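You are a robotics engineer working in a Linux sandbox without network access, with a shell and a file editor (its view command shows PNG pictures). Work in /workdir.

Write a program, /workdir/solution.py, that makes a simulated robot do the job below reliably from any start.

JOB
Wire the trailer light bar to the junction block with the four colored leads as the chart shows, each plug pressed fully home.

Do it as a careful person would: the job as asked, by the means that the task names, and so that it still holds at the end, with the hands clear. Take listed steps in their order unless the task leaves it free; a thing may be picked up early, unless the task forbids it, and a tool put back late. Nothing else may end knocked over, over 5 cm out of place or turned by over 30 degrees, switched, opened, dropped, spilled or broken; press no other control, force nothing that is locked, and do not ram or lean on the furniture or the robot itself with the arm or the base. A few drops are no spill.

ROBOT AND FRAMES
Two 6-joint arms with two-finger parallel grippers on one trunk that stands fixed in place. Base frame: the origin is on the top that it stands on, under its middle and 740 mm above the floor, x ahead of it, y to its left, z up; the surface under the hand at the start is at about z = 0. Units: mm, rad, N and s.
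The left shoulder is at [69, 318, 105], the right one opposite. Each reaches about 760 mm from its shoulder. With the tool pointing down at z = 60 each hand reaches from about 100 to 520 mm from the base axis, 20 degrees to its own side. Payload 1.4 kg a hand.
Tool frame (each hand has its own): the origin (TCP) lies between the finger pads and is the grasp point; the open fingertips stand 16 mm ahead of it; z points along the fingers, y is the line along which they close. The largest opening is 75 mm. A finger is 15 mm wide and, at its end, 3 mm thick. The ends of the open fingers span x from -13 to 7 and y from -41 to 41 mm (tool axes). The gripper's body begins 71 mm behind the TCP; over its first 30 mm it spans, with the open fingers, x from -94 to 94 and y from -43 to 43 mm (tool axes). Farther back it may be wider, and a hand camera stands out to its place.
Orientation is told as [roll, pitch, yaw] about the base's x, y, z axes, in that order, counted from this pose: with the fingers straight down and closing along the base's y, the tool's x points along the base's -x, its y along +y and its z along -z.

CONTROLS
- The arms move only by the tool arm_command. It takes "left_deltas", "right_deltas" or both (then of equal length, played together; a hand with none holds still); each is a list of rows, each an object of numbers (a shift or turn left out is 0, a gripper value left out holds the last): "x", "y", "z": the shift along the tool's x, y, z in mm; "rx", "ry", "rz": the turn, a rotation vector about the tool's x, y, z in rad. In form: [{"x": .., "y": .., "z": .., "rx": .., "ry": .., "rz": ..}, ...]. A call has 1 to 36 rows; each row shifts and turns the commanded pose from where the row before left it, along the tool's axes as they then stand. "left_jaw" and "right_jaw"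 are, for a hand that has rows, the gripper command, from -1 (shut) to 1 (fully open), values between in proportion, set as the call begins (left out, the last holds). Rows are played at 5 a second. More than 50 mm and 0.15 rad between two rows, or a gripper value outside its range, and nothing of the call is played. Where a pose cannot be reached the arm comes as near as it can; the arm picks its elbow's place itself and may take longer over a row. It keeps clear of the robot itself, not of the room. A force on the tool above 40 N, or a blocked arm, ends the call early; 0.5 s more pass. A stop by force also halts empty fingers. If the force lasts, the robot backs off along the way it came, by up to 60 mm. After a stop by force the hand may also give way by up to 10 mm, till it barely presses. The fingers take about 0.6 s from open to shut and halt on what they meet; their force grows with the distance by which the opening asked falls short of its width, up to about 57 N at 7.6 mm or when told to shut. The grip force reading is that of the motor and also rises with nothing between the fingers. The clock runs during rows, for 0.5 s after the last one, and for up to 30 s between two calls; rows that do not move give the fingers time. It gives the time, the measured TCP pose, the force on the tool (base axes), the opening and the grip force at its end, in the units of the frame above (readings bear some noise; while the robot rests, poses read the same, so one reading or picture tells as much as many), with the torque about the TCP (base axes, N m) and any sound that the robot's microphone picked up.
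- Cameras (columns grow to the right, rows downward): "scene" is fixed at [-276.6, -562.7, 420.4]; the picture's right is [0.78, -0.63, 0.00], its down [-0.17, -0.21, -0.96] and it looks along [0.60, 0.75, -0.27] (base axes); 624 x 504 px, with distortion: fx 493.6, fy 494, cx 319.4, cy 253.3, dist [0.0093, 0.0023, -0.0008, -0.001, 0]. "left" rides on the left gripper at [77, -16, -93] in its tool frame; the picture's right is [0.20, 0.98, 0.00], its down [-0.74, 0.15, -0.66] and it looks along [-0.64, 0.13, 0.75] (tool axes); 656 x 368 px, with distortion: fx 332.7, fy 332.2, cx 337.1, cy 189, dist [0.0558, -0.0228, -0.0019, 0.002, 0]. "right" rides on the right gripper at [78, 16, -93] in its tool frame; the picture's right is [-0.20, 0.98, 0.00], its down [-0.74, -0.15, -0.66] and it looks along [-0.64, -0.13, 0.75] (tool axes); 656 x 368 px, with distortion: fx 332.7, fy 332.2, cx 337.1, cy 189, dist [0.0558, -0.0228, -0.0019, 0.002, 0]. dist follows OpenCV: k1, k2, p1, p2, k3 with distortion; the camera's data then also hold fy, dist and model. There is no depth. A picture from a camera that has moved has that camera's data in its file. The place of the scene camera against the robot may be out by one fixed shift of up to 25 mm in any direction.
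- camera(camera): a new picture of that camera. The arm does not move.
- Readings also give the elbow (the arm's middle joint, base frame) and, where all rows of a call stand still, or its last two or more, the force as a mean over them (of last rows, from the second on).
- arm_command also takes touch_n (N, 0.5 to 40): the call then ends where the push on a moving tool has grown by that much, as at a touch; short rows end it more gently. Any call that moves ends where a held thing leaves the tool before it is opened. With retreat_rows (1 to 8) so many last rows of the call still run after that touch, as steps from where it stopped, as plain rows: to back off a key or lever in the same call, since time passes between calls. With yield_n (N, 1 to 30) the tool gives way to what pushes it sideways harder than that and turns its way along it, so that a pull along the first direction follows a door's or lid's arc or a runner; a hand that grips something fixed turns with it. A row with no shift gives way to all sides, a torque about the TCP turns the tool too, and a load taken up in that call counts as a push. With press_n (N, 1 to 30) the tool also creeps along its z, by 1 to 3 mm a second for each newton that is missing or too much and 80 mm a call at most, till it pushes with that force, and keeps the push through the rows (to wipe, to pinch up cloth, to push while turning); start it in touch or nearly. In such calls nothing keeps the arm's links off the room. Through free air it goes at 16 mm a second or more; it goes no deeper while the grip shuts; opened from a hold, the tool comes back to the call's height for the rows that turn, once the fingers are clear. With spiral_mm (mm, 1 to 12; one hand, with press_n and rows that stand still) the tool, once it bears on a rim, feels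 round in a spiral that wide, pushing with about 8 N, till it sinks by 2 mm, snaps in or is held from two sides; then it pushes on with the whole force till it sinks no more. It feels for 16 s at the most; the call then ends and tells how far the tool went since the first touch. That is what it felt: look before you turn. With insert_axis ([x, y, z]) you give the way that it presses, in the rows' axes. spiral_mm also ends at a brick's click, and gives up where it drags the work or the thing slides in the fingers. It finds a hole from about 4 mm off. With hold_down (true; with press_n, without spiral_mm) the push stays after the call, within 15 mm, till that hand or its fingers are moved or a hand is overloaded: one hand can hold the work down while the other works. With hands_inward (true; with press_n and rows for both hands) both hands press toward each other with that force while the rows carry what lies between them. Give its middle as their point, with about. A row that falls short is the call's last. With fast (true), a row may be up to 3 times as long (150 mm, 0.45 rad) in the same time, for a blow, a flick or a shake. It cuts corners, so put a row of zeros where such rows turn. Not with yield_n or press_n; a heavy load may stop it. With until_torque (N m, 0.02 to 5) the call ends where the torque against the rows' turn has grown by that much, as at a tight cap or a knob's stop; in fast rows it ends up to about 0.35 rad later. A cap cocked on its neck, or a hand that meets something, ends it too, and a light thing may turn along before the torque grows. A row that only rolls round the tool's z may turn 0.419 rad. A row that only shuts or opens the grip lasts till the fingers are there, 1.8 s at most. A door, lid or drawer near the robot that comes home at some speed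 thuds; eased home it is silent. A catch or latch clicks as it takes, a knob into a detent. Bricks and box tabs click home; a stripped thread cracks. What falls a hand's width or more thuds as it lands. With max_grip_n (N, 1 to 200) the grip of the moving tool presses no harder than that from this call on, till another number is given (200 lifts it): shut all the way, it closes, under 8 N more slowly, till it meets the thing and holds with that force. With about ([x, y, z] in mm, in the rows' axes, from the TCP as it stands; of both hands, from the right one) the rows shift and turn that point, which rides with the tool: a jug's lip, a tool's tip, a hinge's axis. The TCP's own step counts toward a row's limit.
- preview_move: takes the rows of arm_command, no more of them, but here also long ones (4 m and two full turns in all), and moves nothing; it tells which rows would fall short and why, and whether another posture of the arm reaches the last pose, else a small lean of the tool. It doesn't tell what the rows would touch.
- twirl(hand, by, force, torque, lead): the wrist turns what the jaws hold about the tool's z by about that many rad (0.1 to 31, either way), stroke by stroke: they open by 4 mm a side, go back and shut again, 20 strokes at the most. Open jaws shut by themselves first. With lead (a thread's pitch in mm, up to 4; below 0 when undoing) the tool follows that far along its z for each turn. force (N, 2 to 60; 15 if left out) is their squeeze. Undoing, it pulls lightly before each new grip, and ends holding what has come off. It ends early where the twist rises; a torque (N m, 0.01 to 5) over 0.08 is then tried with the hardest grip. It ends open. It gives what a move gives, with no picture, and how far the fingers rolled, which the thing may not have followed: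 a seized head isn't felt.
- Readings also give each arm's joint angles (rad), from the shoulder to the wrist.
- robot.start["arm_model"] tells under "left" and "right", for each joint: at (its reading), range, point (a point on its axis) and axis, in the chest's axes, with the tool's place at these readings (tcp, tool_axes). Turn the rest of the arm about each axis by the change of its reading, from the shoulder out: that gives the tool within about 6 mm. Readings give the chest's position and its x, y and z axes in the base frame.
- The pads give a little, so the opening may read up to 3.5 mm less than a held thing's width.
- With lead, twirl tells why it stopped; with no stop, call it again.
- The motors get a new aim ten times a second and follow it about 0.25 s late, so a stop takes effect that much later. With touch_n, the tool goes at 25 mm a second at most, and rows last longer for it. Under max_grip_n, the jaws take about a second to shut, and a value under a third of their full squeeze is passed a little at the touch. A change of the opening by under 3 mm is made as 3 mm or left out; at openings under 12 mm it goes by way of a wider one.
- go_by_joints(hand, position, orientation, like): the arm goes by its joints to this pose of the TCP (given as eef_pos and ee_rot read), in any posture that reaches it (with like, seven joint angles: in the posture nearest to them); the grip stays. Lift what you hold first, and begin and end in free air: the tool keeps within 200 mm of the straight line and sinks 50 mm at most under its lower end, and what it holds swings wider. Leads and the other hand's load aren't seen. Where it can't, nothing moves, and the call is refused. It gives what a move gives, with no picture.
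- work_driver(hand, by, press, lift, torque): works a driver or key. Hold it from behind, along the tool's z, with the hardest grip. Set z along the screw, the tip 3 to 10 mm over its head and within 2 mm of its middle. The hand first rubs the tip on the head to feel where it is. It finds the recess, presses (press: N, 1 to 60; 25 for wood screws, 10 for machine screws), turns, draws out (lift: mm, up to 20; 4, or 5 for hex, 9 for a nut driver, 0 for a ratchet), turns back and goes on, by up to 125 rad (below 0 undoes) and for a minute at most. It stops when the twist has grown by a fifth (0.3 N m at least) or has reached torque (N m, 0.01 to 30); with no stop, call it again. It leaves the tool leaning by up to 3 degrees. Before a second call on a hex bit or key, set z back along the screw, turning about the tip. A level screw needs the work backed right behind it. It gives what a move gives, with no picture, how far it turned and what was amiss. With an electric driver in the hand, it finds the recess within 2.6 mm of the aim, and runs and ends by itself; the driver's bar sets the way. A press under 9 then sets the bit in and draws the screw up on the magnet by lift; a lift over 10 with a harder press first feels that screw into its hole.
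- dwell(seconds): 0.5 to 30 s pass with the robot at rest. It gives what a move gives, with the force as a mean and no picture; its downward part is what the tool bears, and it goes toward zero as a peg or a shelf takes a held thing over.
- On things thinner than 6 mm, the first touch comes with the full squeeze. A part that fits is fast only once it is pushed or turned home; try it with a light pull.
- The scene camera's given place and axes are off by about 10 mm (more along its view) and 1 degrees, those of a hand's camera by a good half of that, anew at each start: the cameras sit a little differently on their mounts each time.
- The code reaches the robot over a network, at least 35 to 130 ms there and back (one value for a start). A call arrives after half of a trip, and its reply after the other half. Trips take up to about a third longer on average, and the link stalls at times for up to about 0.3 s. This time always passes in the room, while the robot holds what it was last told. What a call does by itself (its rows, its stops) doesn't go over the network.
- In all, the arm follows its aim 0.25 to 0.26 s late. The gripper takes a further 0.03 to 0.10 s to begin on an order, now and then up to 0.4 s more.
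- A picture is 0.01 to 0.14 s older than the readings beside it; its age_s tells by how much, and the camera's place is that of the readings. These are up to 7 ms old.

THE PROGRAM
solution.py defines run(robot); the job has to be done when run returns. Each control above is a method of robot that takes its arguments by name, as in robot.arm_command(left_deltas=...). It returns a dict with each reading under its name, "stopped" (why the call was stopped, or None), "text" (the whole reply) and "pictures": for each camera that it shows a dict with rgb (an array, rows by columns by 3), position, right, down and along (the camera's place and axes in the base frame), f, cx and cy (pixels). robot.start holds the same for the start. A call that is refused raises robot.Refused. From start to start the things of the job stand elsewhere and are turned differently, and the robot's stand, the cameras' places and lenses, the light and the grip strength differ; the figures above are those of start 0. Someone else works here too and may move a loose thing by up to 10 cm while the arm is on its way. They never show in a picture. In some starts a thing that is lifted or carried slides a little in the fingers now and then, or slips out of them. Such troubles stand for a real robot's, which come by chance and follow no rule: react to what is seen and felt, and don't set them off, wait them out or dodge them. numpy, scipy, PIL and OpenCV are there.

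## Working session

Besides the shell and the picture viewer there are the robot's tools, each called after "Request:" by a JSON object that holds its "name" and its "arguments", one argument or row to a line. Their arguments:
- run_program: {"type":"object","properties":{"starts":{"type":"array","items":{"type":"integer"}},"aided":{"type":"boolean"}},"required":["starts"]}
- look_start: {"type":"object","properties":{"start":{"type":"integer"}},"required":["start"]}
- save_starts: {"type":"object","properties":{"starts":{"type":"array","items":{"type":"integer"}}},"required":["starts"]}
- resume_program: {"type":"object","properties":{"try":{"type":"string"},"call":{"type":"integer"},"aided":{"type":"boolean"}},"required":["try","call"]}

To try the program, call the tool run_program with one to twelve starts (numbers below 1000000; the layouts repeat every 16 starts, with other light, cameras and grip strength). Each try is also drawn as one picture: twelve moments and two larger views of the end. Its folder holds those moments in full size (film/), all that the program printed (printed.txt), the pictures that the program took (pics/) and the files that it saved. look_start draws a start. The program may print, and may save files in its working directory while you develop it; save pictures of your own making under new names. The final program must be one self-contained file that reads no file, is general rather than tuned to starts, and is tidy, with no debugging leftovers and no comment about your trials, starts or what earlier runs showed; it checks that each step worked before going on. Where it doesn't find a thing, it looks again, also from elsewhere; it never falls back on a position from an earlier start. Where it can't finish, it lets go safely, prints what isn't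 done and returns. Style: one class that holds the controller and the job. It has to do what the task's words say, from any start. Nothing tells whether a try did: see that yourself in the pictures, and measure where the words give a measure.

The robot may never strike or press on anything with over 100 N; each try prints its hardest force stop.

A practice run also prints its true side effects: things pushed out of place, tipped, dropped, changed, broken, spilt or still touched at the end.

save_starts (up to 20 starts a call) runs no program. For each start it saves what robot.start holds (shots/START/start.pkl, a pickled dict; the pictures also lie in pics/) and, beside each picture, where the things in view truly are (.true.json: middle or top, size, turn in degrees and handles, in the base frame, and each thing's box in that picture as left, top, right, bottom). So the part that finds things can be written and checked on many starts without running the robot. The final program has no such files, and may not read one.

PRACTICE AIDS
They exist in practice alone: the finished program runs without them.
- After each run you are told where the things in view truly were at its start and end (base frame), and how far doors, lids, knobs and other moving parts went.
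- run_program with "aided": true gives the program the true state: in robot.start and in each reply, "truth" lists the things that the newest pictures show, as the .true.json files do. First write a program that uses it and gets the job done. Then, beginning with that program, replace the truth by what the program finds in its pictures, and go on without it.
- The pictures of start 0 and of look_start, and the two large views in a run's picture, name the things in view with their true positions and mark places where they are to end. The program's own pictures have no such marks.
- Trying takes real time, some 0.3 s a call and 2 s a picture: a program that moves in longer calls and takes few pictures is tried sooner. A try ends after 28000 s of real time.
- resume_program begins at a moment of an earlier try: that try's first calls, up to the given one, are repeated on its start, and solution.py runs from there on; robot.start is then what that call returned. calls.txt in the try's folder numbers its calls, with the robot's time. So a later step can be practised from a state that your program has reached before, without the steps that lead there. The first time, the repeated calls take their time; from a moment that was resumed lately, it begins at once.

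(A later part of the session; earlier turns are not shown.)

```bash
cd /workdir; cat parts/e_job.py
```

```text
    # ------------------------------------------------------- finding the work

    def view_of(self, target, distance, jaw=None, **options):
        self.travel(self.vantage(np.asarray(target, float), distance, **options), jaw=jaw)
        return self.look()

    def survey(self):
        """Finds the fixture and calibrates arm and camera on the sockets' rings."""
        views = []
        for x, y, azimuth in ((320, 250, -120), (320, 250, 120), (350, 100, 150), (350, 400, -150), (250, 250, 180)):
            views.append(self.view_of((x, y, 20), 330, jaw=75, azimuth=np.radians(azimuth)))
            if self.learn(views[-1]):
                break
        else:
            raise Trouble("the block and the bar were not found")
        for u, v, distance, azimuth, tilt in ((70, 70, 280, -90, 35), (0, 0, 200, -120, -10), (158, 0, 230, 180, -15),
                                              (0, 0, 200, 120, -10), (70, -70, 280, 90, 35), (60, 0, 330, 120, 30)):
            views.append(self.view_of(self.from_fixture([u, v, 30]), distance, azimuth=np.radians(azimuth),
                                      tilt=np.radians(tilt), height=100))
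            self.learn(views[-1])
        self.tips = self.find_fingertips(views)
        self.adjust()
        self.learn_bench(views)
        for view in views:
            self.note_plugs(view)

    def note_plugs(self, view):
        """Remembers the loose plugs that a view shows, and gives them by colour."""
        found = {}
        for colour, names in CHART.items():
            count = sum(name not in self.seated for name in names)
            plugs = self.find_plugs(view, colour) if count else []
            found[colour] = [plug[1:] for plug in plugs if self.is_real(plug[1])][:count]
            older = [old for old in self.loose[colour]
                     if all(np.linalg.norm(old[0] - new[0]) > 20 for new in found[colour])]
            self.loose[colour] = (found[colour] + older)[:count]
        return found

    def search(self, colour):
        """Yields the loose plugs of a colour, view by view: first those on the bench, then those on the fixture."""
        spots = self.from_fixture([[u, v, 0] for u, v in SEARCH_SPOTS])
        for name in CHART[colour]:
            if name in self.seated:
                spots = spots[np.linalg.norm(spots - self.socket(name), axis=1) < LEAD_LENGTH + 60]
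        if self.loose[colour]:
            last = np.mean([middle for middle, _ in self.loose[colour]], 0)
            spots = np.vstack([last, spots[np.argsort(np.linalg.norm(spots - last, axis=1))]])
        views = []
        for spot in spots:
            try:
                views.append(self.view_of(spot, 290, jaw=OPEN, height=150))
            except Trouble:
                continue
            yield self.note_plugs(views[-1])[colour]
        for view in views:
            plugs = [plug[1:] for plug in self.find_plugs(view, colour, raised=True)]
            yield [plug for plug in plugs if self.is_real(plug[0]) and self.confirm(view, *plug)[2] > 0.43]

    def is_real(self, middle):
        return all(np.linalg.norm(middle - phantom) > 15 for phantom in self.phantoms)

    def other_plugs(self, points, middle):
        """How far points are from the known loose plugs, apart from the one at middle."""
        gaps = [segment_distance(points, other - 20 * heading(direction), other + 20 * heading(direction)) - 7
                for plugs in self.loose.values() for other, direction in plugs if np.linalg.norm(other - middle) > 12]
        return np.min(gaps + [np.full(points.shape[:-1], 999.0)], 0)

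    # ----------------------------------------------------------- taking a plug

    def plan_grasp(self, middle, direction, doubt):
        """The best way to take a lying plug, as (cost, place of the pinch, tool axes, plug's angle), or None."""
        flips, swings, tilts, leans, shifts = grid([0, np.pi], [0, 0.2, -0.2, 0.4, -0.4], [0.5, 0.35, 0.2, 0, -0.25],
                                                   [0, 0.15, -0.15, 0.3, -0.3], [0, 3, -3])
        axes = hand_frame(direction + flips + swings, tilts, leans)
        place = (middle - np.outer(3 + 1.3 * ramp(tilts, 0.5, 0.1), heading(direction))
                 + np.outer(shifts, heading(direction + np.pi / 2)))
        ends = np.array([[x, y, 16] for x in (6, -7) for y in (-9, 9)]) - PINCH
        place[:, 2] = middle[2] - 7 - (axes @ ends.T)[:, 2].min(1)
        cost = np.where(flips > 0, 3 + abs(tilts - 0.1), 2 * abs(0.5 - tilts))
        cost += 2 * abs(swings) + 2 * abs(leans) + 0.08 * abs(shifts) + doubt * abs(tilts)
        good = (flips > 0) | (tilts >= 0)
        for rise in (50, 20, 2):
            q = inverse(place + rise * UP - axes @ PINCH, axes)
            good[good] = self.feasible(q[good], OPEN, room=0.5, body=4, margin=0.03)
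        if not good.any():
            return None
        centres, radii = self.spheres(*forward(q[good]), OPEN)
        gaps = self.room_gaps(q[good] , OPEN) + 99 * (middle[2] > 20) * (radii < 3.5)
        gaps = np.minimum(gaps, self.other_plugs(centres, middle) - radii)
        cost = cost[good] + 2 * (1 + doubt) * ramp(gaps / (3 + 0.5 * radii), 1, 0).max(1)
        k = np.flatnonzero(good)[cost.argmin()]
        return cost.min(), place[k], axes[k], (-np.pi / 2 if flips[k] else np.pi / 2) - tilts[k]

    def choose(self, colour, doubt):
        """The plug to take next. Of two, the one farther out goes first, as it would be pushed farther still."""
        for plugs in self.search(colour):
            plans = [(self.plan_grasp(middle, direction, doubt), middle, direction) for middle, direction in plugs]
            plans = [(plan[0] - 0.04 * abs(self.to_fixture(middle)[0] + 20), middle, direction)
                     for plan, middle, direction in plans if plan]
            if plans:
                return min(plans, key=lambda plan: plan[0])[1:]
        raise Trouble(f"no {colour} plug was found within reach")

    def approach(self, colour, middle, direction, doubt):
        """Comes down over a lying plug, looking at it twice on the way; gives its place and the grasp."""
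        plan = self.plan_grasp(middle, direction, doubt)
        for rise in (50, 22):
            _, place, axes, _ = plan
            if rise == 50 or np.linalg.norm(turn_between(self.pose()[1], axes)) > 0.6:
                self.travel(inverse(place + rise * UP - axes @ PINCH, axes), jaw=OPEN)
            else:
                self.follow(self.line(place + rise * UP, axes, PINCH))
            view, raised = self.look(), middle[2] > 20
            plugs = self.find_plugs(view, colour, near=middle, raised=raised)
            plugs = [plug for plug in plugs if np.linalg.norm(plug[1] - middle) < 20]
            if plugs:
                _, middle, direction = plugs[0]
            else:
                *seen, strength = self.confirm(view, middle, direction)
                if strength > (0.43 if raised else 0.33):
                    middle, direction = seen
                elif rise == 50:
                    self.phantoms.append(middle)
                    raise Trouble(f"the {colour} plug is not where it was")
            plan = self.plan_grasp(middle, direction, doubt)
            if plan is None:
                raise Trouble(f"the {colour} plug is out of reach")
        return middle, direction, *plan[1:]

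    def close_on(self, axes):
        """Shuts the fingers on a plug. One that its twisted lead holds on edge is taken higher and pressed flat."""
        floor = self.where(PINCH)
        self.grip(0, force=14, pause=5)
        for lift in (4.5, 5.5):
            if self.holding() and self.opening() > FLAT:
                self.grip(OPEN, pause=1)
                self.follow(self.line(floor + lift * UP, axes, PINCH, step=2))
                self.grip(0, force=12, pause=5)
                self.push(floor, axes, PINCH, 17, rows=7)
                self.unload()
                self.grip(0, force=14)

    def pick(self, colour, middle, direction, doubt):
        """Takes a lying plug and lifts it backward, so that a lead that lies across it slides off."""
        middle, direction, place, axes, angle = self.approach(colour, middle, direction, doubt)
        self.follow(self.line(place + 15 * UP, axes, PINCH))
        self.follow(self.line(place - 2.5 * UP, axes, PINCH, step=6), free=False)
        if self.where(PINCH)[2] > place[2] + 5.5:
            raise Trouble(f"the hand did not get down to the {colour} plug")
        self.close_on(axes)
        if not self.holding() or self.opening() > FLAT + 0.4:
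            raise Trouble(f"the {colour} plug was not gripped squarely")
        self.loose[colour] = [plug for plug in self.loose[colour] if np.linalg.norm(plug[0] - middle) > 20]
        self.hold = np.r_[PINCH + (BALL + 3) * np.array([np.sin(angle), 0, np.cos(angle)]), angle]
        backs = place + 35 * UP - np.outer([25, 12, 0], heading(direction))
        free = self.feasible(inverse(backs - axes @ PINCH, axes), 14, room=6, body=4, margin=0.03)
        self.follow(self.line(backs[free.argmax() if free.any() else -1], axes, PINCH, step=12))
        if angle > 0:
            self.check_hold(colour, self.hold, [2.5, 0.5, 2.5, 0.14])

    def holding(self):
        return 11 < self.opening() < 18.5

    def check_hold(self, colour, guess, spread, view=None):
        if not self.holding():
            raise Trouble(f"the {colour} plug slipped out")
        self.hold, strength = self.see_hold(view or self.look(), guess, spread)
        if strength < 0.36:
            raise Trouble(f"the {colour} plug does not sit well in the fingers")
        return self.hold

    def carry(self, goal):
        """Moves a held plug: low for a short way, else above the other leads."""
        near = np.linalg.norm((forward(goal)[0] - self.pose()[0])[:2]) < 130
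        self.travel(goal, 80 if near else TRANSIT)

    def lay_down(self, colour, hold):
        """Lays the held plug on a free part of the bench, turned so that it is easy to take."""
        ball, plug_axes = self.held(hold)
        pinch = ball - BALL * plug_axes[:, 2]
        here, pointing = self.where(pinch), self.pose()[1][:, 0] * np.sign(hold[3])
        u, v, directions = grid(np.arange(-160, 61, 20), np.arange(-340, 341, 20), np.radians(np.arange(0, 360, 20)))
        places = self.from_fixture(np.c_[u, v, np.full(len(u), 9)])
        good = np.min([box_distance(np.c_[u, v], box[[0, 2]], box[[1, 3]]) for box in SOLIDS], 0) > 38
        good &= self.other_plugs(places, here) > 30
        for name in CHART[colour]:
            if name in self.seated:
                good &= np.linalg.norm(places - self.socket(name), axis=1) < 330
        tilt = np.clip(np.sign(hold[3]) * np.pi / 2 - hold[3], -0.4, 0.5)
        axes = hand_frame(directions + np.pi * (hold[3] < 0), tilt)
        for frames, back in ((hand_frame(directions, 0.35), 0), (axes, 0), (axes, 40)):
            q = inverse(places + back * (0.6 * UP - heading(directions)) - frames @ pinch, frames)
            good[good] = self.feasible(q[good], OPEN, room=3, body=15, margin=0.25 if back == 0 else 0.05)
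        if not good.any():
            raise Trouble("there is no place to lay the plug")
        swing = wrap(directions - np.arctan2(pointing[1], pointing[0]))
        miss = places - here - (50 + 40 * abs(swing))[:, None] * heading(directions - swing / 2)
        k = np.flatnonzero(good)[(np.linalg.norm(miss, axis=1) + 30 * abs(swing))[good].argmin()]
        self.carry(q[k])
        self.follow(self.line(places[k] + 8 * max(0, 1 - abs(hold[3])) * UP, axes[k], pinch, step=10), free=False)
        self.let_go()
        self.loose[colour].insert(0, (places[k], directions[k]))

    def let_go(self):
        self.unload()
        self.grip(OPEN, pause=2)
        self.hold = None

    # ------------------------------------------------------ standing a plug up

    def plan_pivot(self, hold):
        """A joint path to an end wall of the block and along the turn, that place, and the way the fingers push."""
        plans = []
        for side, u, ease in zip(*grid([-1, 1], [-34, 9], [0, 0.12, 0.24])):
            inward = -side * self.fixture[1][:, 1]
            azimuth = np.arctan2(inward[1], inward[0])
            wall = self.from_fixture([u, side * BLOCK_END, 0])
            tilt = min(np.clip(0.8 - hold[3], -0.5, 0) + ease, 0)
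            nail = wall - (PIN_RADIUS + 1) * inward + 7 * UP + hand_frame(azimuth, tilt) @ (NAIL - hold[:3])
            t = np.r_[0, 0, np.linspace(0, 1, 12)]
            axes = hand_frame(azimuth, tilt + t * (PIVOT_TILT - tilt))
            places = nail + np.outer(t, wall + 23.5 * UP - nail)
            places[:2] += np.outer([14, 7], 0.5 * UP - inward)
            path = inverse(places - axes @ NAIL, axes)
            path[2:] += np.outer(3 * t[2:], self.deflection(path[-1], NAIL, inward))
            if (self.joint_margin(path) > 0.03).all() and self.body_clearance(path, 14).min() > 6:
                gap = self.room_gaps(path, 14)[:, :len(HAND)].min()
                crowded = self.other_plugs(wall - np.outer([8, 25], inward), self.where(PINCH)).min() < 12
                cost = (np.linalg.norm(wall - self.where(PINCH)) / 80 + abs(path[0, 5] - self.joints()[5]) / 2
                        + 5 * ease + 4 * ramp(gap, 12, 0) + 2 * crowded + (u > 0))
                plans.append((cost, path, wall, inward))
        if not plans:
            raise Trouble("the ends of the block are out of reach")
        return min(plans, key=lambda plan: plan[0])[1:]

    def stand_up(self, colour):
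        """Turns the plug in the slackened fingers by easing its pin against an end wall of the block."""
        path, wall, inward = self.plan_pivot(self.hold)
        self.carry(path[0])
        self.follow(path[1:2], jaw=0, force=2, pause=5)
        harder = path[-1] + np.outer([1, 2, 2], self.deflection(path[-1], NAIL, inward))
        self.follow(np.vstack([path[2:], harder]), free=False)
        self.gap = (wall - self.where(NAIL)) @ inward
        unturned = ramp(self.gap, 4, 20)
        self.grip(0, force=200)
        self.unload()
        axes = hand_frame(np.arctan2(inward[1], inward[0]), 0)
        self.follow(self.line(self.where(NAIL) - 22 * inward + 36 * UP, axes, NAIL, step=12))
        hold = self.check_hold(colour, UPRIGHT + unturned * (self.hold - UPRIGHT),
                               np.array([1.5, 0.5, 3, 0.13]) + unturned * np.array([3, 0, 2, 0.1]))
        ball, plug_axes = self.held(hold)
        return hold[3] < 0.62 and (ball - NAIL) @ plug_axes[:, 2] > BALL - SHOULDER_Z + 1.5

    # ------------------------------------------------------------ plugging in

    def plan_insertion(self, name, hold, avoid):
        """The tool axes that hold the plug upright over a socket, with room to press and a view of the hole."""
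        hole, ball = self.socket(name), hold[:3]
        azimuths = np.radians(np.arange(0, 360, 5))
        axes = hand_frame(azimuths, -hold[3])
        good = np.ones(len(azimuths), bool)
        for rise, margin in ((40, 0.03), (18, 0.06), (-8, 0.1)):
            q = inverse(hole + rise * UP - axes @ ball, axes)
            good[good] = self.feasible(q[good], OPEN, room=2, body=10, margin=margin)
        pressed = q[good] + 34 * self.deflection(q[good], ball, -UP)
        good[good] = (self.joint_margin(pressed) > 0.02) & (self.body_clearance(pressed, 14) > 6)
        if not good.any():
            raise Trouble(f"socket {name} is out of reach")
        q, axes, azimuths = q[good], axes[good], azimuths[good]
        cost = 0.5 * abs(q[:, 5] - self.joints()[5]) + ramp(self.room_clearance(q, OPEN), 15, 0)
        eyes = hole + 18 * UP + axes @ (self.mount[0] - ball)
        for other in self.seated:
            for z in (15, 35, 60):
                cost += 0.6 * ramp(segment_distance(self.socket(other) + z * UP, eyes, hole), 26, 12)
        for azimuth in avoid:
            cost += 1.5 * ramp(abs(wrap(azimuths - azimuth)), 0.7, 0)
        k = cost.argmin()
        avoid.append(azimuths[k])
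        return axes[k]

    def probe(self, place, axes, ball, depth):
        """Lowers the pin lightly on a place of a socket; gives the height at which it comes to rest."""
        self.follow(np.vstack([self.line(place + 10 * UP, axes, ball, step=6),
                               [inverse(place + z * UP - axes @ ball, axes) for z in (8, 6)]]))
        self.follow(self.line(place - depth * UP, axes, ball, step=2.5), free=False)
        height = self.where(ball)[2] - PIN_RADIUS - place[2]
        return height

    def rise(self, ball, height):
        place = self.where(ball)
        self.follow(self.line(np.r_[place[:2], height], None, ball, step=6))

    def press(self, axes, ball, hole):
        """Presses the entered plug down until it has snapped and bottomed; tells whether it did."""
        bottom = np.r_[self.where(ball)[:2], hole[2] - (BALL - SHOULDER_Z)]
        self.heard = ""
        for force, rows in ((21, 8), (28, 3), (34, 3)):
            snapped = "snap" in self.heard
            if not self.push(bottom, axes, ball, force, rows) or snapped:
                break
        self.unload()
        return "snap" in self.heard or self.where(ball)[2] - PIN_RADIUS < hole[2] - 9

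    def insert(self, colour, name, hold, avoid):
        axes, hole = self.plan_insertion(name, hold, avoid), self.socket(name)
        self.travel(inverse(hole + 18 * UP - axes @ hold[:3], axes))
        view = self.look()
        ball = self.check_hold(colour, hold, [0.8, 0.3, 1.2, 0.04], view)[:3]
        ring = self.trace_ring(self.yellowness(view["rgb"]), self.camera(view), hole, least=0.45)
        if ring is not None:
            hole = ring[0]
        ahead = unit(axes[:, 0] * [1, 1, 0])
        aside = np.cross(UP, ahead)
        height = self.probe(hole + 7 * aside, axes, ball, 2) + TOUCH_GIVE
        self.rise(ball, hole[2] + 9)
        if abs(height) < 4:
            sight = unit(ball - self.mount[0])
            ball = ball - height * sight / (axes @ sight)[2]
        for x, y in ((0, 0), (0, 0), (2, 0), (-2, 0), (0, 2.5), (0, -2.5), (4, 0), (-4, 0)):
            if not self.holding():
                raise Trouble(f"the {colour} plug slipped out")
            if self.probe(hole + x * ahead + y * aside, axes, ball, 3.5) < -2 and self.press(axes, ball, hole):
                self.grip(OPEN, pause=2)
                self.hold = None
                self.rise(ball, hole[2] + 38)
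                self.seated[name] = colour
                return True
            self.rise(ball, hole[2] + 9)
        self.rise(ball, hole[2] + 38)
        return False

    # ----------------------------------------------------------------- the job

    def connect(self, colour, name, doubt):
        for _ in range(3):
            self.pick(colour, *self.choose(colour, doubt), doubt)
            if self.hold[3] > 0:
                break
            self.lay_down(colour, self.hold)
        else:
            raise Trouble(f"the {colour} plug could not be turned")
        if not any(self.stand_up(colour) for _ in range(2)):
            raise Trouble(f"the {colour} plug did not stand up")
        avoid = []
        if not any(self.insert(colour, name, self.hold, avoid) for _ in range(2)):
            raise Trouble(f"the {colour} plug did not go into socket {name}")

    def recover(self, colour):
        """Frees the hand after a setback, laying down what it holds."""
        try:
            if self.hold is not None and self.holding():
                self.lay_down(colour, self.hold)
                return
        except Trouble:
            pass
        self.let_go()

    def work(self):
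        for colour, name in ORDER:
            for attempt in range(4):
                if name not in self.seated:
                    try:
                        self.connect(colour, name, min(attempt, 2))
                    except Trouble as trouble:
                        self.report(trouble)
                        self.recover(colour)

    def inspect(self):
        """Looks over all sockets; one whose whole ring shows is empty."""
        for u, v, azimuth in ((0, 0, 120), (158, 100, 130), (158, -100, -130), (0, 0, -120)):
            try:
                view = self.view_of(self.from_fixture([u, v, SOCKET_Z]), 300, jaw=75, azimuth=np.radians(azimuth),
                                    tilt=0.3, height=TRANSIT)
            except Trouble:
                continue
            yellow, camera = self.yellowness(view["rgb"]), self.camera(view)
            for name in list(self.seated):
                if self.trace_ring(yellow, camera, self.socket(name), least=0.85) is not None:
                    self.report(f"socket {name} is empty again")
                    del self.seated[name]

    def report(self, trouble):
        print(trouble)

    def run(self):
        home = self.reading()
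        try:
            self.survey()
            for _ in range(3):
                self.phantoms = []
                self.work()
                self.inspect()
                if len(self.seated) == len(SOCKETS):
                    break
            self.travel(home + self.offset)
        except (Trouble, self.robot.Refused) as trouble:
            self.report(trouble)
            self.let_go()
        for colour, name in ORDER:
            if name not in self.seated:
                print(f"Not done: the {colour} plug is not in socket {name}.")
```

```bash
cd /workdir; cat dev.py; cat sm.py; cat pv.py; cat seg.sh; cat last.sh; cat vw.py; cat parts/z_tail.py; ls runs | tail -30; cat exp.py | head -80
```

```text
import sys,pickle,time,traceback; sys.path.insert(0,'/workdir')
from sol import *
np.set_printoptions(precision=3, suppress=True, linewidth=220)
class Dev(Wiring):
    def __init__(s,robot):
        s.f=open('log.txt','w'); s.views=[]; s.calls=0; s.truth=[]; s.t0=time.time()
        s.snaps=[]; s.n=0
        class P:
            start=robot.start; Refused=robot.Refused
            def __getattr__(_,k):
                def f(**a):
                    s.n+=1; return getattr(robot,k)(**a)
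                return f
        super().__init__(P())
    def snap(s,name,*args):
        s.snaps.append(dict(n=s.n,name=name,args=args,state=pickle.dumps({k:v for k,v in s.__dict__.items() if k not in('robot','f','views','snaps','state','t0','truth')})))
        s.say('SNAP',len(s.snaps)-1,'call',s.n,name,[a for a in args if isinstance(a,str)])
    def stand_up(s,*a): s.snap('stand_up',*a); r=super().stand_up(*a); s.say('  GAP',round(s.gap,1),r); return r
    def connect(s,*a): s.snap('connect',*a); return super().connect(*a)
    def say(s,*a): print(*a,file=s.f,flush=True)
    def play(s,commands,**k):
        r=super().play(commands,**k); L=s.state; s.calls+=1
        extra=[l[:160] for l in L['text'].split('\n') if not l.startswith(('stops so far','left_','right_','chest','t:','left joints allow','right joints allow','truth'))]
        fr=sys._getframe(1); names=[]
        while fr and len(names)<2:
            if fr.f_code.co_name not in('play','follow'): names.append(fr.f_code.co_name)
            fr=fr.f_back
        s.say('   .',len(commands),'<'.join(names),'t',L['t'],'p',s.pose()[0].round(1),'lag',(1000*(s.command-s.reading())).round(0),'F',L['left_ft_force'],'o',L['left_opening'],L['left_gripper_force'],extra or '')
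        return r
    def look(s):
        cam=s.robot.camera; got={}
        class R:
            def camera(_,**k): got.update(cam(**k)); return got
        r0=s.robot; s.robot=R()
        try: v=super().look()
        finally: s.robot=r0
        s.truth=got.get('truth',[]); v['id']=len(s.views)
        s.views.append(dict(rgb=cv2.imencode('.png',v['rgb'].astype(np.uint8)[...,::-1])[1],q=v['q'],opening=v['opening'],truth=s.truth,lag=s.command-s.reading(),offset=s.offset.copy(),mount=s.mount,fixture=s.fixture,lens=s.lens.copy(),t=s.state['t'],by=sys._getframe(1).f_code.co_name,seated=dict(s.seated)))
        s.say('  LOOK',v['id'],s.views[-1]['by']); return v
    def shift(s): f=s.fixture[0]; return f-[259.5,270 if f[1]>245 else 220,0]
    def tr(s,colour): return [(np.array(t['centre'])+s.shift(),t.get('tilt')) for t in s.truth if 'plug' in t['name'] and colour in t['name']]
    def find_plugs(s,view,colour,**k):
        r=super().find_plugs(view,colour,**k)
        if sys._getframe(1).f_code.co_name!='note_plugs': s.say('  find',view['id'],colour,k.get('raised') or '',[(float(round(o,2)),s.to_fixture(c).round().astype(int).tolist(),round(np.degrees(d)%360)) for o,c,d in r],'truth',[(s.to_fixture(c).round().astype(int).tolist(),t) for c,t in s.tr(colour)])
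        return r
    def see_hold(s,view,guess,spread):
        h,o=super().see_hold(view,guess,spread); p,R=s.pose(); T=sorted(s.tr(''),key=lambda t:np.linalg.norm(t[0]-p)); s.views[view['id']].update(guess=guess,hold=h,spread=spread)
        ball,ax=s.held(h)
        s.say('  HOLD',view['id'],h[:3].round(1),round(np.degrees(h[3])),'edge',round(o,2),'c',(ball-BALL*ax[:,2]).round(1),'tilt',round(np.degrees(np.arccos(-(R@ax)[2,2]))),'truth',*(((R.T@(T[0][0]-p)).round(1),T[0][1]) if T else '')); return h,o
    def confirm(s,view,m,d,**k):
        r=super().confirm(view,m,d,**k); s.say('  confirm',view['id'],m.round(),r[0].round(),round(r[2],2)); return r
    def pick(s,colour,middle,direction,doubt):
        pl=s.plan_grasp(middle,direction,doubt); s.say('PICK',colour,s.to_fixture(middle).round(),round(np.degrees(direction)%360),'cost',round(pl[0],2),'angle',round(np.degrees(pl[3])),'lean',round(np.degrees(pl[2][2,1]))); return super().pick(colour,middle,direction,doubt)
    def insert(s,colour,name,hold,avoid):
        s.snap('insert',colour,name,hold); s.say('INSERT',colour,name); r=super().insert(colour,name,hold,avoid); s.say('DONE' if r else 'FAILED',colour,name,'az',round(np.degrees(avoid[-1])),'t',s.state['t']); return r
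    def probe(s,place,axes,ball,depth):
        h=super().probe(place,axes,ball,depth); f=unit(axes[:,0]*[1,1,0]); e=s.where(ball)-place; s.say('  PROBE h',round(h,1),'off',round(e@f,1),round(e@np.cross(UP,f),1),'F',s.state['left_ft_force'][2]); return h
    def press(s,axes,ball,hole):
        r=super().press(axes,ball,hole); s.say('  PRESS',r,s.heard,'depth',round(s.where(ball)[2]-2.5-hole[2],1)); return r
    def trace_ring(s,y,c,centre,least=0.7):
        r=super().trace_ring(y,c,centre,least)
        if least<0.7: s.say('  RING',None if r is None else ((r[0]-centre).round(1),len(r[1])))
        return r
    def lay_down(s,colour,hold):
        s.snap('lay_down',colour,hold); super().lay_down(colour,hold); m,d=s.loose[colour][0]; s.say('LAID',colour,s.to_fixture(m).round(),round(np.degrees(d)))
    def inspect(s):
        s.snap('inspect'); n=len(s.views); super().inspect(); T={}
        for v in s.views[n:]:
            for t in v['truth']:
                if 'plug' in t['name']:
                    c=s.to_fixture(np.array(t['centre'])+s.shift()); k=min(SOCKETS,key=lambda k:np.hypot(*(c[:2]-SOCKETS[k])))
                    if np.hypot(*(c[:2]-SOCKETS[k]))<6 and c[2]<62: T[k]=(t['name'][0],t['centre'][2],t.get('tilt'))
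        s.say('RESULT',len(s.seated),len(T),' '.join(f'{k}:{c}{z:.0f}/{t}' for k,(c,z,t) in sorted(T.items())),'t',s.state['t'])
    def close_on(s,axes):
        n=s.n; super().close_on(axes)
        if s.n>n+1: s.say('SQUARED',s.n-n,s.opening())
    def report(s,t): s.say('TROUBLE',t)
    def save(s):
        st={k:v for k,v in s.robot.start.items() if k!='pictures'}; st['pictures']={'left':s.robot.start['pictures']['left']}
        pickle.dump(dict(start=st,views=s.views,snaps=s.snaps),open('views.pkl','wb')); s.say('real time',round(time.time()-s.t0),'calls',s.calls,'band',s.band*1000)
class Fake:
    def __init__(s,start): s.start=start
def offline(run,cls=Wiring):
    d=pickle.load(open(run+'/views.pkl','rb')); w=cls(Fake(d['start']))
    for v in d['views']: v['rgb']=cv2.imdecode(v['rgb'],1)[...,::-1].astype(np.float32)
    return w,d['views']

def main(robot,cls=Dev):
    w=cls(robot)
    try: w.run()
    except Exception: w.say(traceback.format_exc())
    w.save()

def resume(robot,run,k,then,cls=Dev):
    d=pickle.load(open('/workdir/runs/'+run+'/views.pkl','rb')); sn=d['snaps'][k]
    now=robot.start
    class R:
        start=d['start']; Refused=robot.Refused
        def __getattr__(_,k): return getattr(robot,k)
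    w=cls(R()); w.__dict__.update(pickle.loads(sn['state'])); w.state=now
    try: then(w,*sn['args'])
    except Exception: w.say(traceback.format_exc())
    w.save()
import sys,glob,re
for s in sys.argv[1:]:
    run=sorted(glob.glob('/workdir/runs/*_start'+s))[-1] if s.isdigit() else s; print('==',run[-11:]); line=''; prev=None; cnt=0
    def flush():
        global line,prev,cnt
        if line: 
            key=re.sub(r'#\d+|v\d+','',line)
            if key==prev: cnt+=1
            else:
                if cnt: print('   x',cnt)
                print(line[:230]); cnt=0
            prev=key
        line=''
    look=0
    for l in open(run+'/log.txt'):
        l=l.rstrip()
        if l.startswith('  LOOK'): look=l.split()[1]
        if l.startswith('SNAP') and ('connect' in l or 'inspect' in l):
            flush(); line='#'+l.split()[1]+' '+re.sub(r"[\[\]',]",'',l.split(' ',5)[5])+':'
        elif l.startswith('PICK'):
            m=re.match(r'PICK \w+ \[\s*(\S+?)\.\s+(\S+?)\.\s+(\S+?)\.\] (\d+) cost (\S+) angle (\S+)',l); line+=f' v{look} pick({m[1]},{m[2]}{","+m[3] if int(m[3])>20 else ""} {m[4]}d a{m[6]})'
        elif l.startswith('SQUARED'): line+=' sq'+l.split()[1]+'>'+l.split()[2]
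        elif l.startswith('  GAP'): line+=' piv'+('' if 'True' in l else '!'+l.split()[1])
        elif l.startswith('TROUBLE'): line+=' !'+re.sub(r'the (\w+ )?plug ','',l[8:])
        elif l.startswith('DONE'): line+=' OK'
        elif l.startswith('FAILED'): line+=' fail'
        elif l.startswith('LAID'): line+=' laid'+re.sub(r'\s+',' ',l.split(' ',2)[2]).replace('.','')
        elif l.startswith(('RESULT','Trace','real')) or re.match(r'\w*Error',l): flush(); line=l
        elif l.startswith(('DRAG','FREE','PULL')): line+=' '+l
        elif 'out of reach' in l: line+=' [reach]'
        elif 'stopped' in l: line+=' [stop:'+('left' if 'left the tool' in l else 'force' if 'force on' in l else 'blocked')+']'
    flush()
import sys,glob,re
for s in sys.argv[1:]:
    run=sorted(glob.glob('runs/*_start'+s))[-1] if s.isdigit() else s; L=open(run+'/log.txt').read().split('\n'); last=o=''; sq=' '
    def f(h):
        m=re.search(r'HOLD (\d+) \[(.*?)\] (\S+) edge (\S+) c \[(.*?)\] tilt (\d+) truth \[(.*?)\] (\S+)',h)
        if not m: return h[:20]
        c=m[5].split(); t=m[7].split(); return f'v{m[1]} a{m[3]} c({float(c[0]):.0f},{float(c[2]):.0f}) true({float(t[0]):.0f},{float(t[2]):.0f}){int(m[8])-int(m[6]):+d}'
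    for i,l in enumerate(L):
        if l.startswith('PICK'): sq=' '; second=False
        if l.startswith('SQUARED'): sq='s'
        if l.startswith('  HOLD'): last=l
        m=re.search(r' o (\S+) (\S+)',l)
        if m: o=m[1]
        if l.startswith('SNAP') and 'stand_up' in l and not second:
            second=True
            j=next((k for k in range(i,len(L)) if L[k].startswith(('  HOLD','TROUBLE'))),i); res=L[j]
            pv=next((m for m in L[i:j] if re.search(r'\. 1\d stand_up',m)),'')
            y=re.search(r'p \[\s*(\S+)\s+(\S+)\s+(\S+?)\s*\]',pv); row=re.search(r'row (\d+)',pv); F=re.search(r'F (\[.*?\])',pv); o2=re.search(r' o (\S+)',L[j-2])
            print(s[-2:],'#'+l.split()[1],l.split()[-1][2:4],sq,o,f(last),'->',(('+' if float(y[2])>260 else '-')+y[1]) if y else '?',f(res)+' o'+o2[1]+' '+F[1] if 'HOLD' in res else 'SLIP '+(row[1] if row else '?'))
R=$(ls -d /workdir/runs/*_start$1 | tail -1); [ -d "$1" ] && R=$1; awk "/SNAP $2 /{f=1} /SNAP $3 /{exit} f" $R/log.txt | sed -e 's/lag \[[^]]*\] //' -e 's/  */ /g' | grep -v -E "${5:-zzzz}" | cut -c1-${4:-150}
R=$(ls -d /workdir/runs/*_start$1 | tail -1); echo $R; grep -v -e "$3zzzz" $R/log.txt | cut -c1-${2:-200}
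import sys,glob,pickle,cv2,numpy as np
from mont import mont
# vw.py START cols scale ids... [crop x0,y0,x1,y1]
a=sys.argv[1:]
run=sorted(glob.glob('runs/*_start'+a[0]))[-1] if a[0].isdigit() else a[0]
d=pickle.load(open(run+'/views.pkl','rb'))
crop=None; ids=[]
for x in a[3:]:
    if ',' in x: crop=list(map(int,x.split(',')))
    elif '-' in x: i,j=map(int,x.split('-')); ids+=range(i,min(j+1,len(d['views'])))
    else: ids.append(int(x))
ims=[cv2.imdecode(d['views'][i]['rgb'],1) for i in ids]
if crop: ims=[im[crop[1]:crop[3],crop[0]:crop[2]] for im in ims]
mont(ims,'tmp/m.png',int(a[1]),float(a[2]),0.8,[f"{i} {d['views'][i]['by']}" for i in ids])

def run(robot):
    Wiring(robot).run()
012_start21
012_start22
012_start23
013_start24
013_start25
013_start26
013_start27
013_start28
013_start29
013_start30
013_start31
014_start17
015_start17
016_start17
017_start17
018_start16
018_start17
018_start18
018_start19
019_start17
020_start17
021_start17
022_start16
022_start17
022_start18
022_start19
022_start20
022_start21
022_start22
022_start23
from vis import *
BAND=np.array([5,10,9,8,8,6])*1e-3; KP=np.array([80,80,80,10,10,10.])
def jac(q,pt=np.zeros(3)):
    p,R=fk(q); return np.array([((lambda a:a[0]+a[1]@pt)(fk(q+1e-5*e))-p-R@pt)/1e-5 for e in np.eye(6)]).T
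class E:
    def __init__(s,robot,off):
        s.r=robot; s.last=robot.start; s.off=np.array(off); s.qc=s.qr(); s.f=open('log.txt','w'); s.log=[]; s.side=np.zeros(6)
    def say(s,*a): print(*a,file=s.f,flush=True)
    def qr(s): return ik(np.array(s.last['left_eef_pos']),Ro.from_euler('xyz',s.last['left_ee_rot']).as_matrix()@DOWN)
    def pose(s): return fk(s.qr()+s.off)
    def send(s,qs,jaw=None,wait=0,tag='',**kw):
        rows=[]; p0,R0=fk(s.qc)
        for q in qs:
            p,R=fk(q); rows.append(dict(zip(('x','y','z','rx','ry','rz'),map(float,[*(R0.T@(p-p0)),*logr(R0.T@R)])))); p0,R0=p,R
        if jaw is not None: kw['left_jaw']=jaw/37.5-1
        s.last=s.r.arm_command(left_deltas=rows+[{'x':0}]*wait,**kw); s.qc=qs[-1]
        extra=[l[:150] for l in s.last['text'].split('\n') if not l.startswith(('left_','right_','chest','t:','left joints allow','right joints allow','truth'))]
        if s.last['stopped'] or 'out of reach' in s.last['text']: s.qc=s.qr()
        p,R=s.pose()
        s.say(tag,'t',s.last['t'],'p',p.round(1),'lag',(1000*(s.qc-s.qr())).round(0),'F',s.last['left_ft_force'],'o',s.last['left_opening'],s.last['left_gripper_force'],extra or '')
    def go(s,p,R,step=25,rstep=0.11,about=np.zeros(3),**kw):
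        p=np.array(p,float); p0,R0=fk(s.qc+s.off); w=logr(R0.T@R); a0=p0+R0@about
        n=int(max(1,np.ceil(np.linalg.norm(p-a0)/step),np.ceil(np.linalg.norm(w)/rstep))); qs=[]
        for t in np.arange(1,n+1)/n:
            Rt=R0@rot(w*t); qs.append(ik(a0+(p-a0)*t-Rt@about,Rt)-s.off)
        s.side=np.zeros(6); s.send(qs,**kw)
    def fine(s,p,R,tol=0.7,about=np.zeros(3),n=4):
        p=np.array(p,float); qt=ik(p-R@about,R)-s.off
        for it in range(n+1):
            pm,Rm=s.pose(); err=pm+Rm@about-p
            if np.linalg.norm(err)<tol or it==n: break
            e=qt-s.qr(); sg=np.sign(e)*(abs(e)>0.0012)
            q=np.where(sg==0,qt,np.where(sg==s.side,s.qc+e,qt+0.85*BAND*sg)); s.side=sg; s.send([q],tag='  fine')
        s.say('fine err',err.round(1),it)
    def snap(s,c='left',name=None):
        d=s.r.camera(camera=c); d['state']={k:v for k,v in s.last.items() if k!='pictures'}; s.log.append(d)
        p,R=s.pose()
        for t in d.get('truth',[]):
            if 'plug' in t['name'] and np.linalg.norm(np.array(t['centre'])-p)<35: s.say('   SNAP',len(s.log)-1,t['name'],t['centre'],'tilt',t['tilt'],'in tool',(R.T@(t['centre']-p)).round(1),'tool tilt',np.degrees(np.arccos(-R[2,2])).round(1))
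        return d
    def save(s): pickle.dump(s.log,open('log.pkl','wb'))
def pick5(e,back=5,force=12,tilt=30):
    G=np.array([1.,0,8])
    R=frame(-88,tilt); c=np.array([283,424+back,7.])
    e.go([290,380,110],frame(-140,10),jaw=30)
    e.go(c+[0,0,35],R,about=G); e.fine(c+[0,0,25],R,about=G,tol=1.5)
    e.go(c+[0,0,-2],R,about=G,step=8,tag='down')
    e.send([e.qc],wait=5,jaw=0,max_grip_n=force,tag='grip')
    e.go(c+[0,10,50],R,about=G,tag='lift'); e.snap()
    return G
def truth(e,d,name='yellow'):
    p,R=e.pose(); L=[t for t in d['truth'] if 'plug' in t['name'] and name in t['name']]
    return min(L,key=lambda t:np.linalg.norm(np.array(t['centre'])-p))
def pivot5(e,G):
    R=frame(-90,-15)
    e.go([245,405,70],R,about=G); e.fine([245,398,48],R,about=G,tol=1.5)
    e.send([e.qc],wait=3,jaw=0,max_grip_n=2,tag='loosen')
    e.go([245,356,48],R,about=G,step=4,tag='push'); e.snap()
    e.go([245,356,48],frame(-90,-5),about=G,step=4,rstep=0.03,tag='push'); e.snap()
    e.send([e.qc],wait=3,jaw=0,max_grip_n=200,tag='tight')
    e.go([245,395,60],R,about=G); e.go([245,395,90],R,about=G)
```

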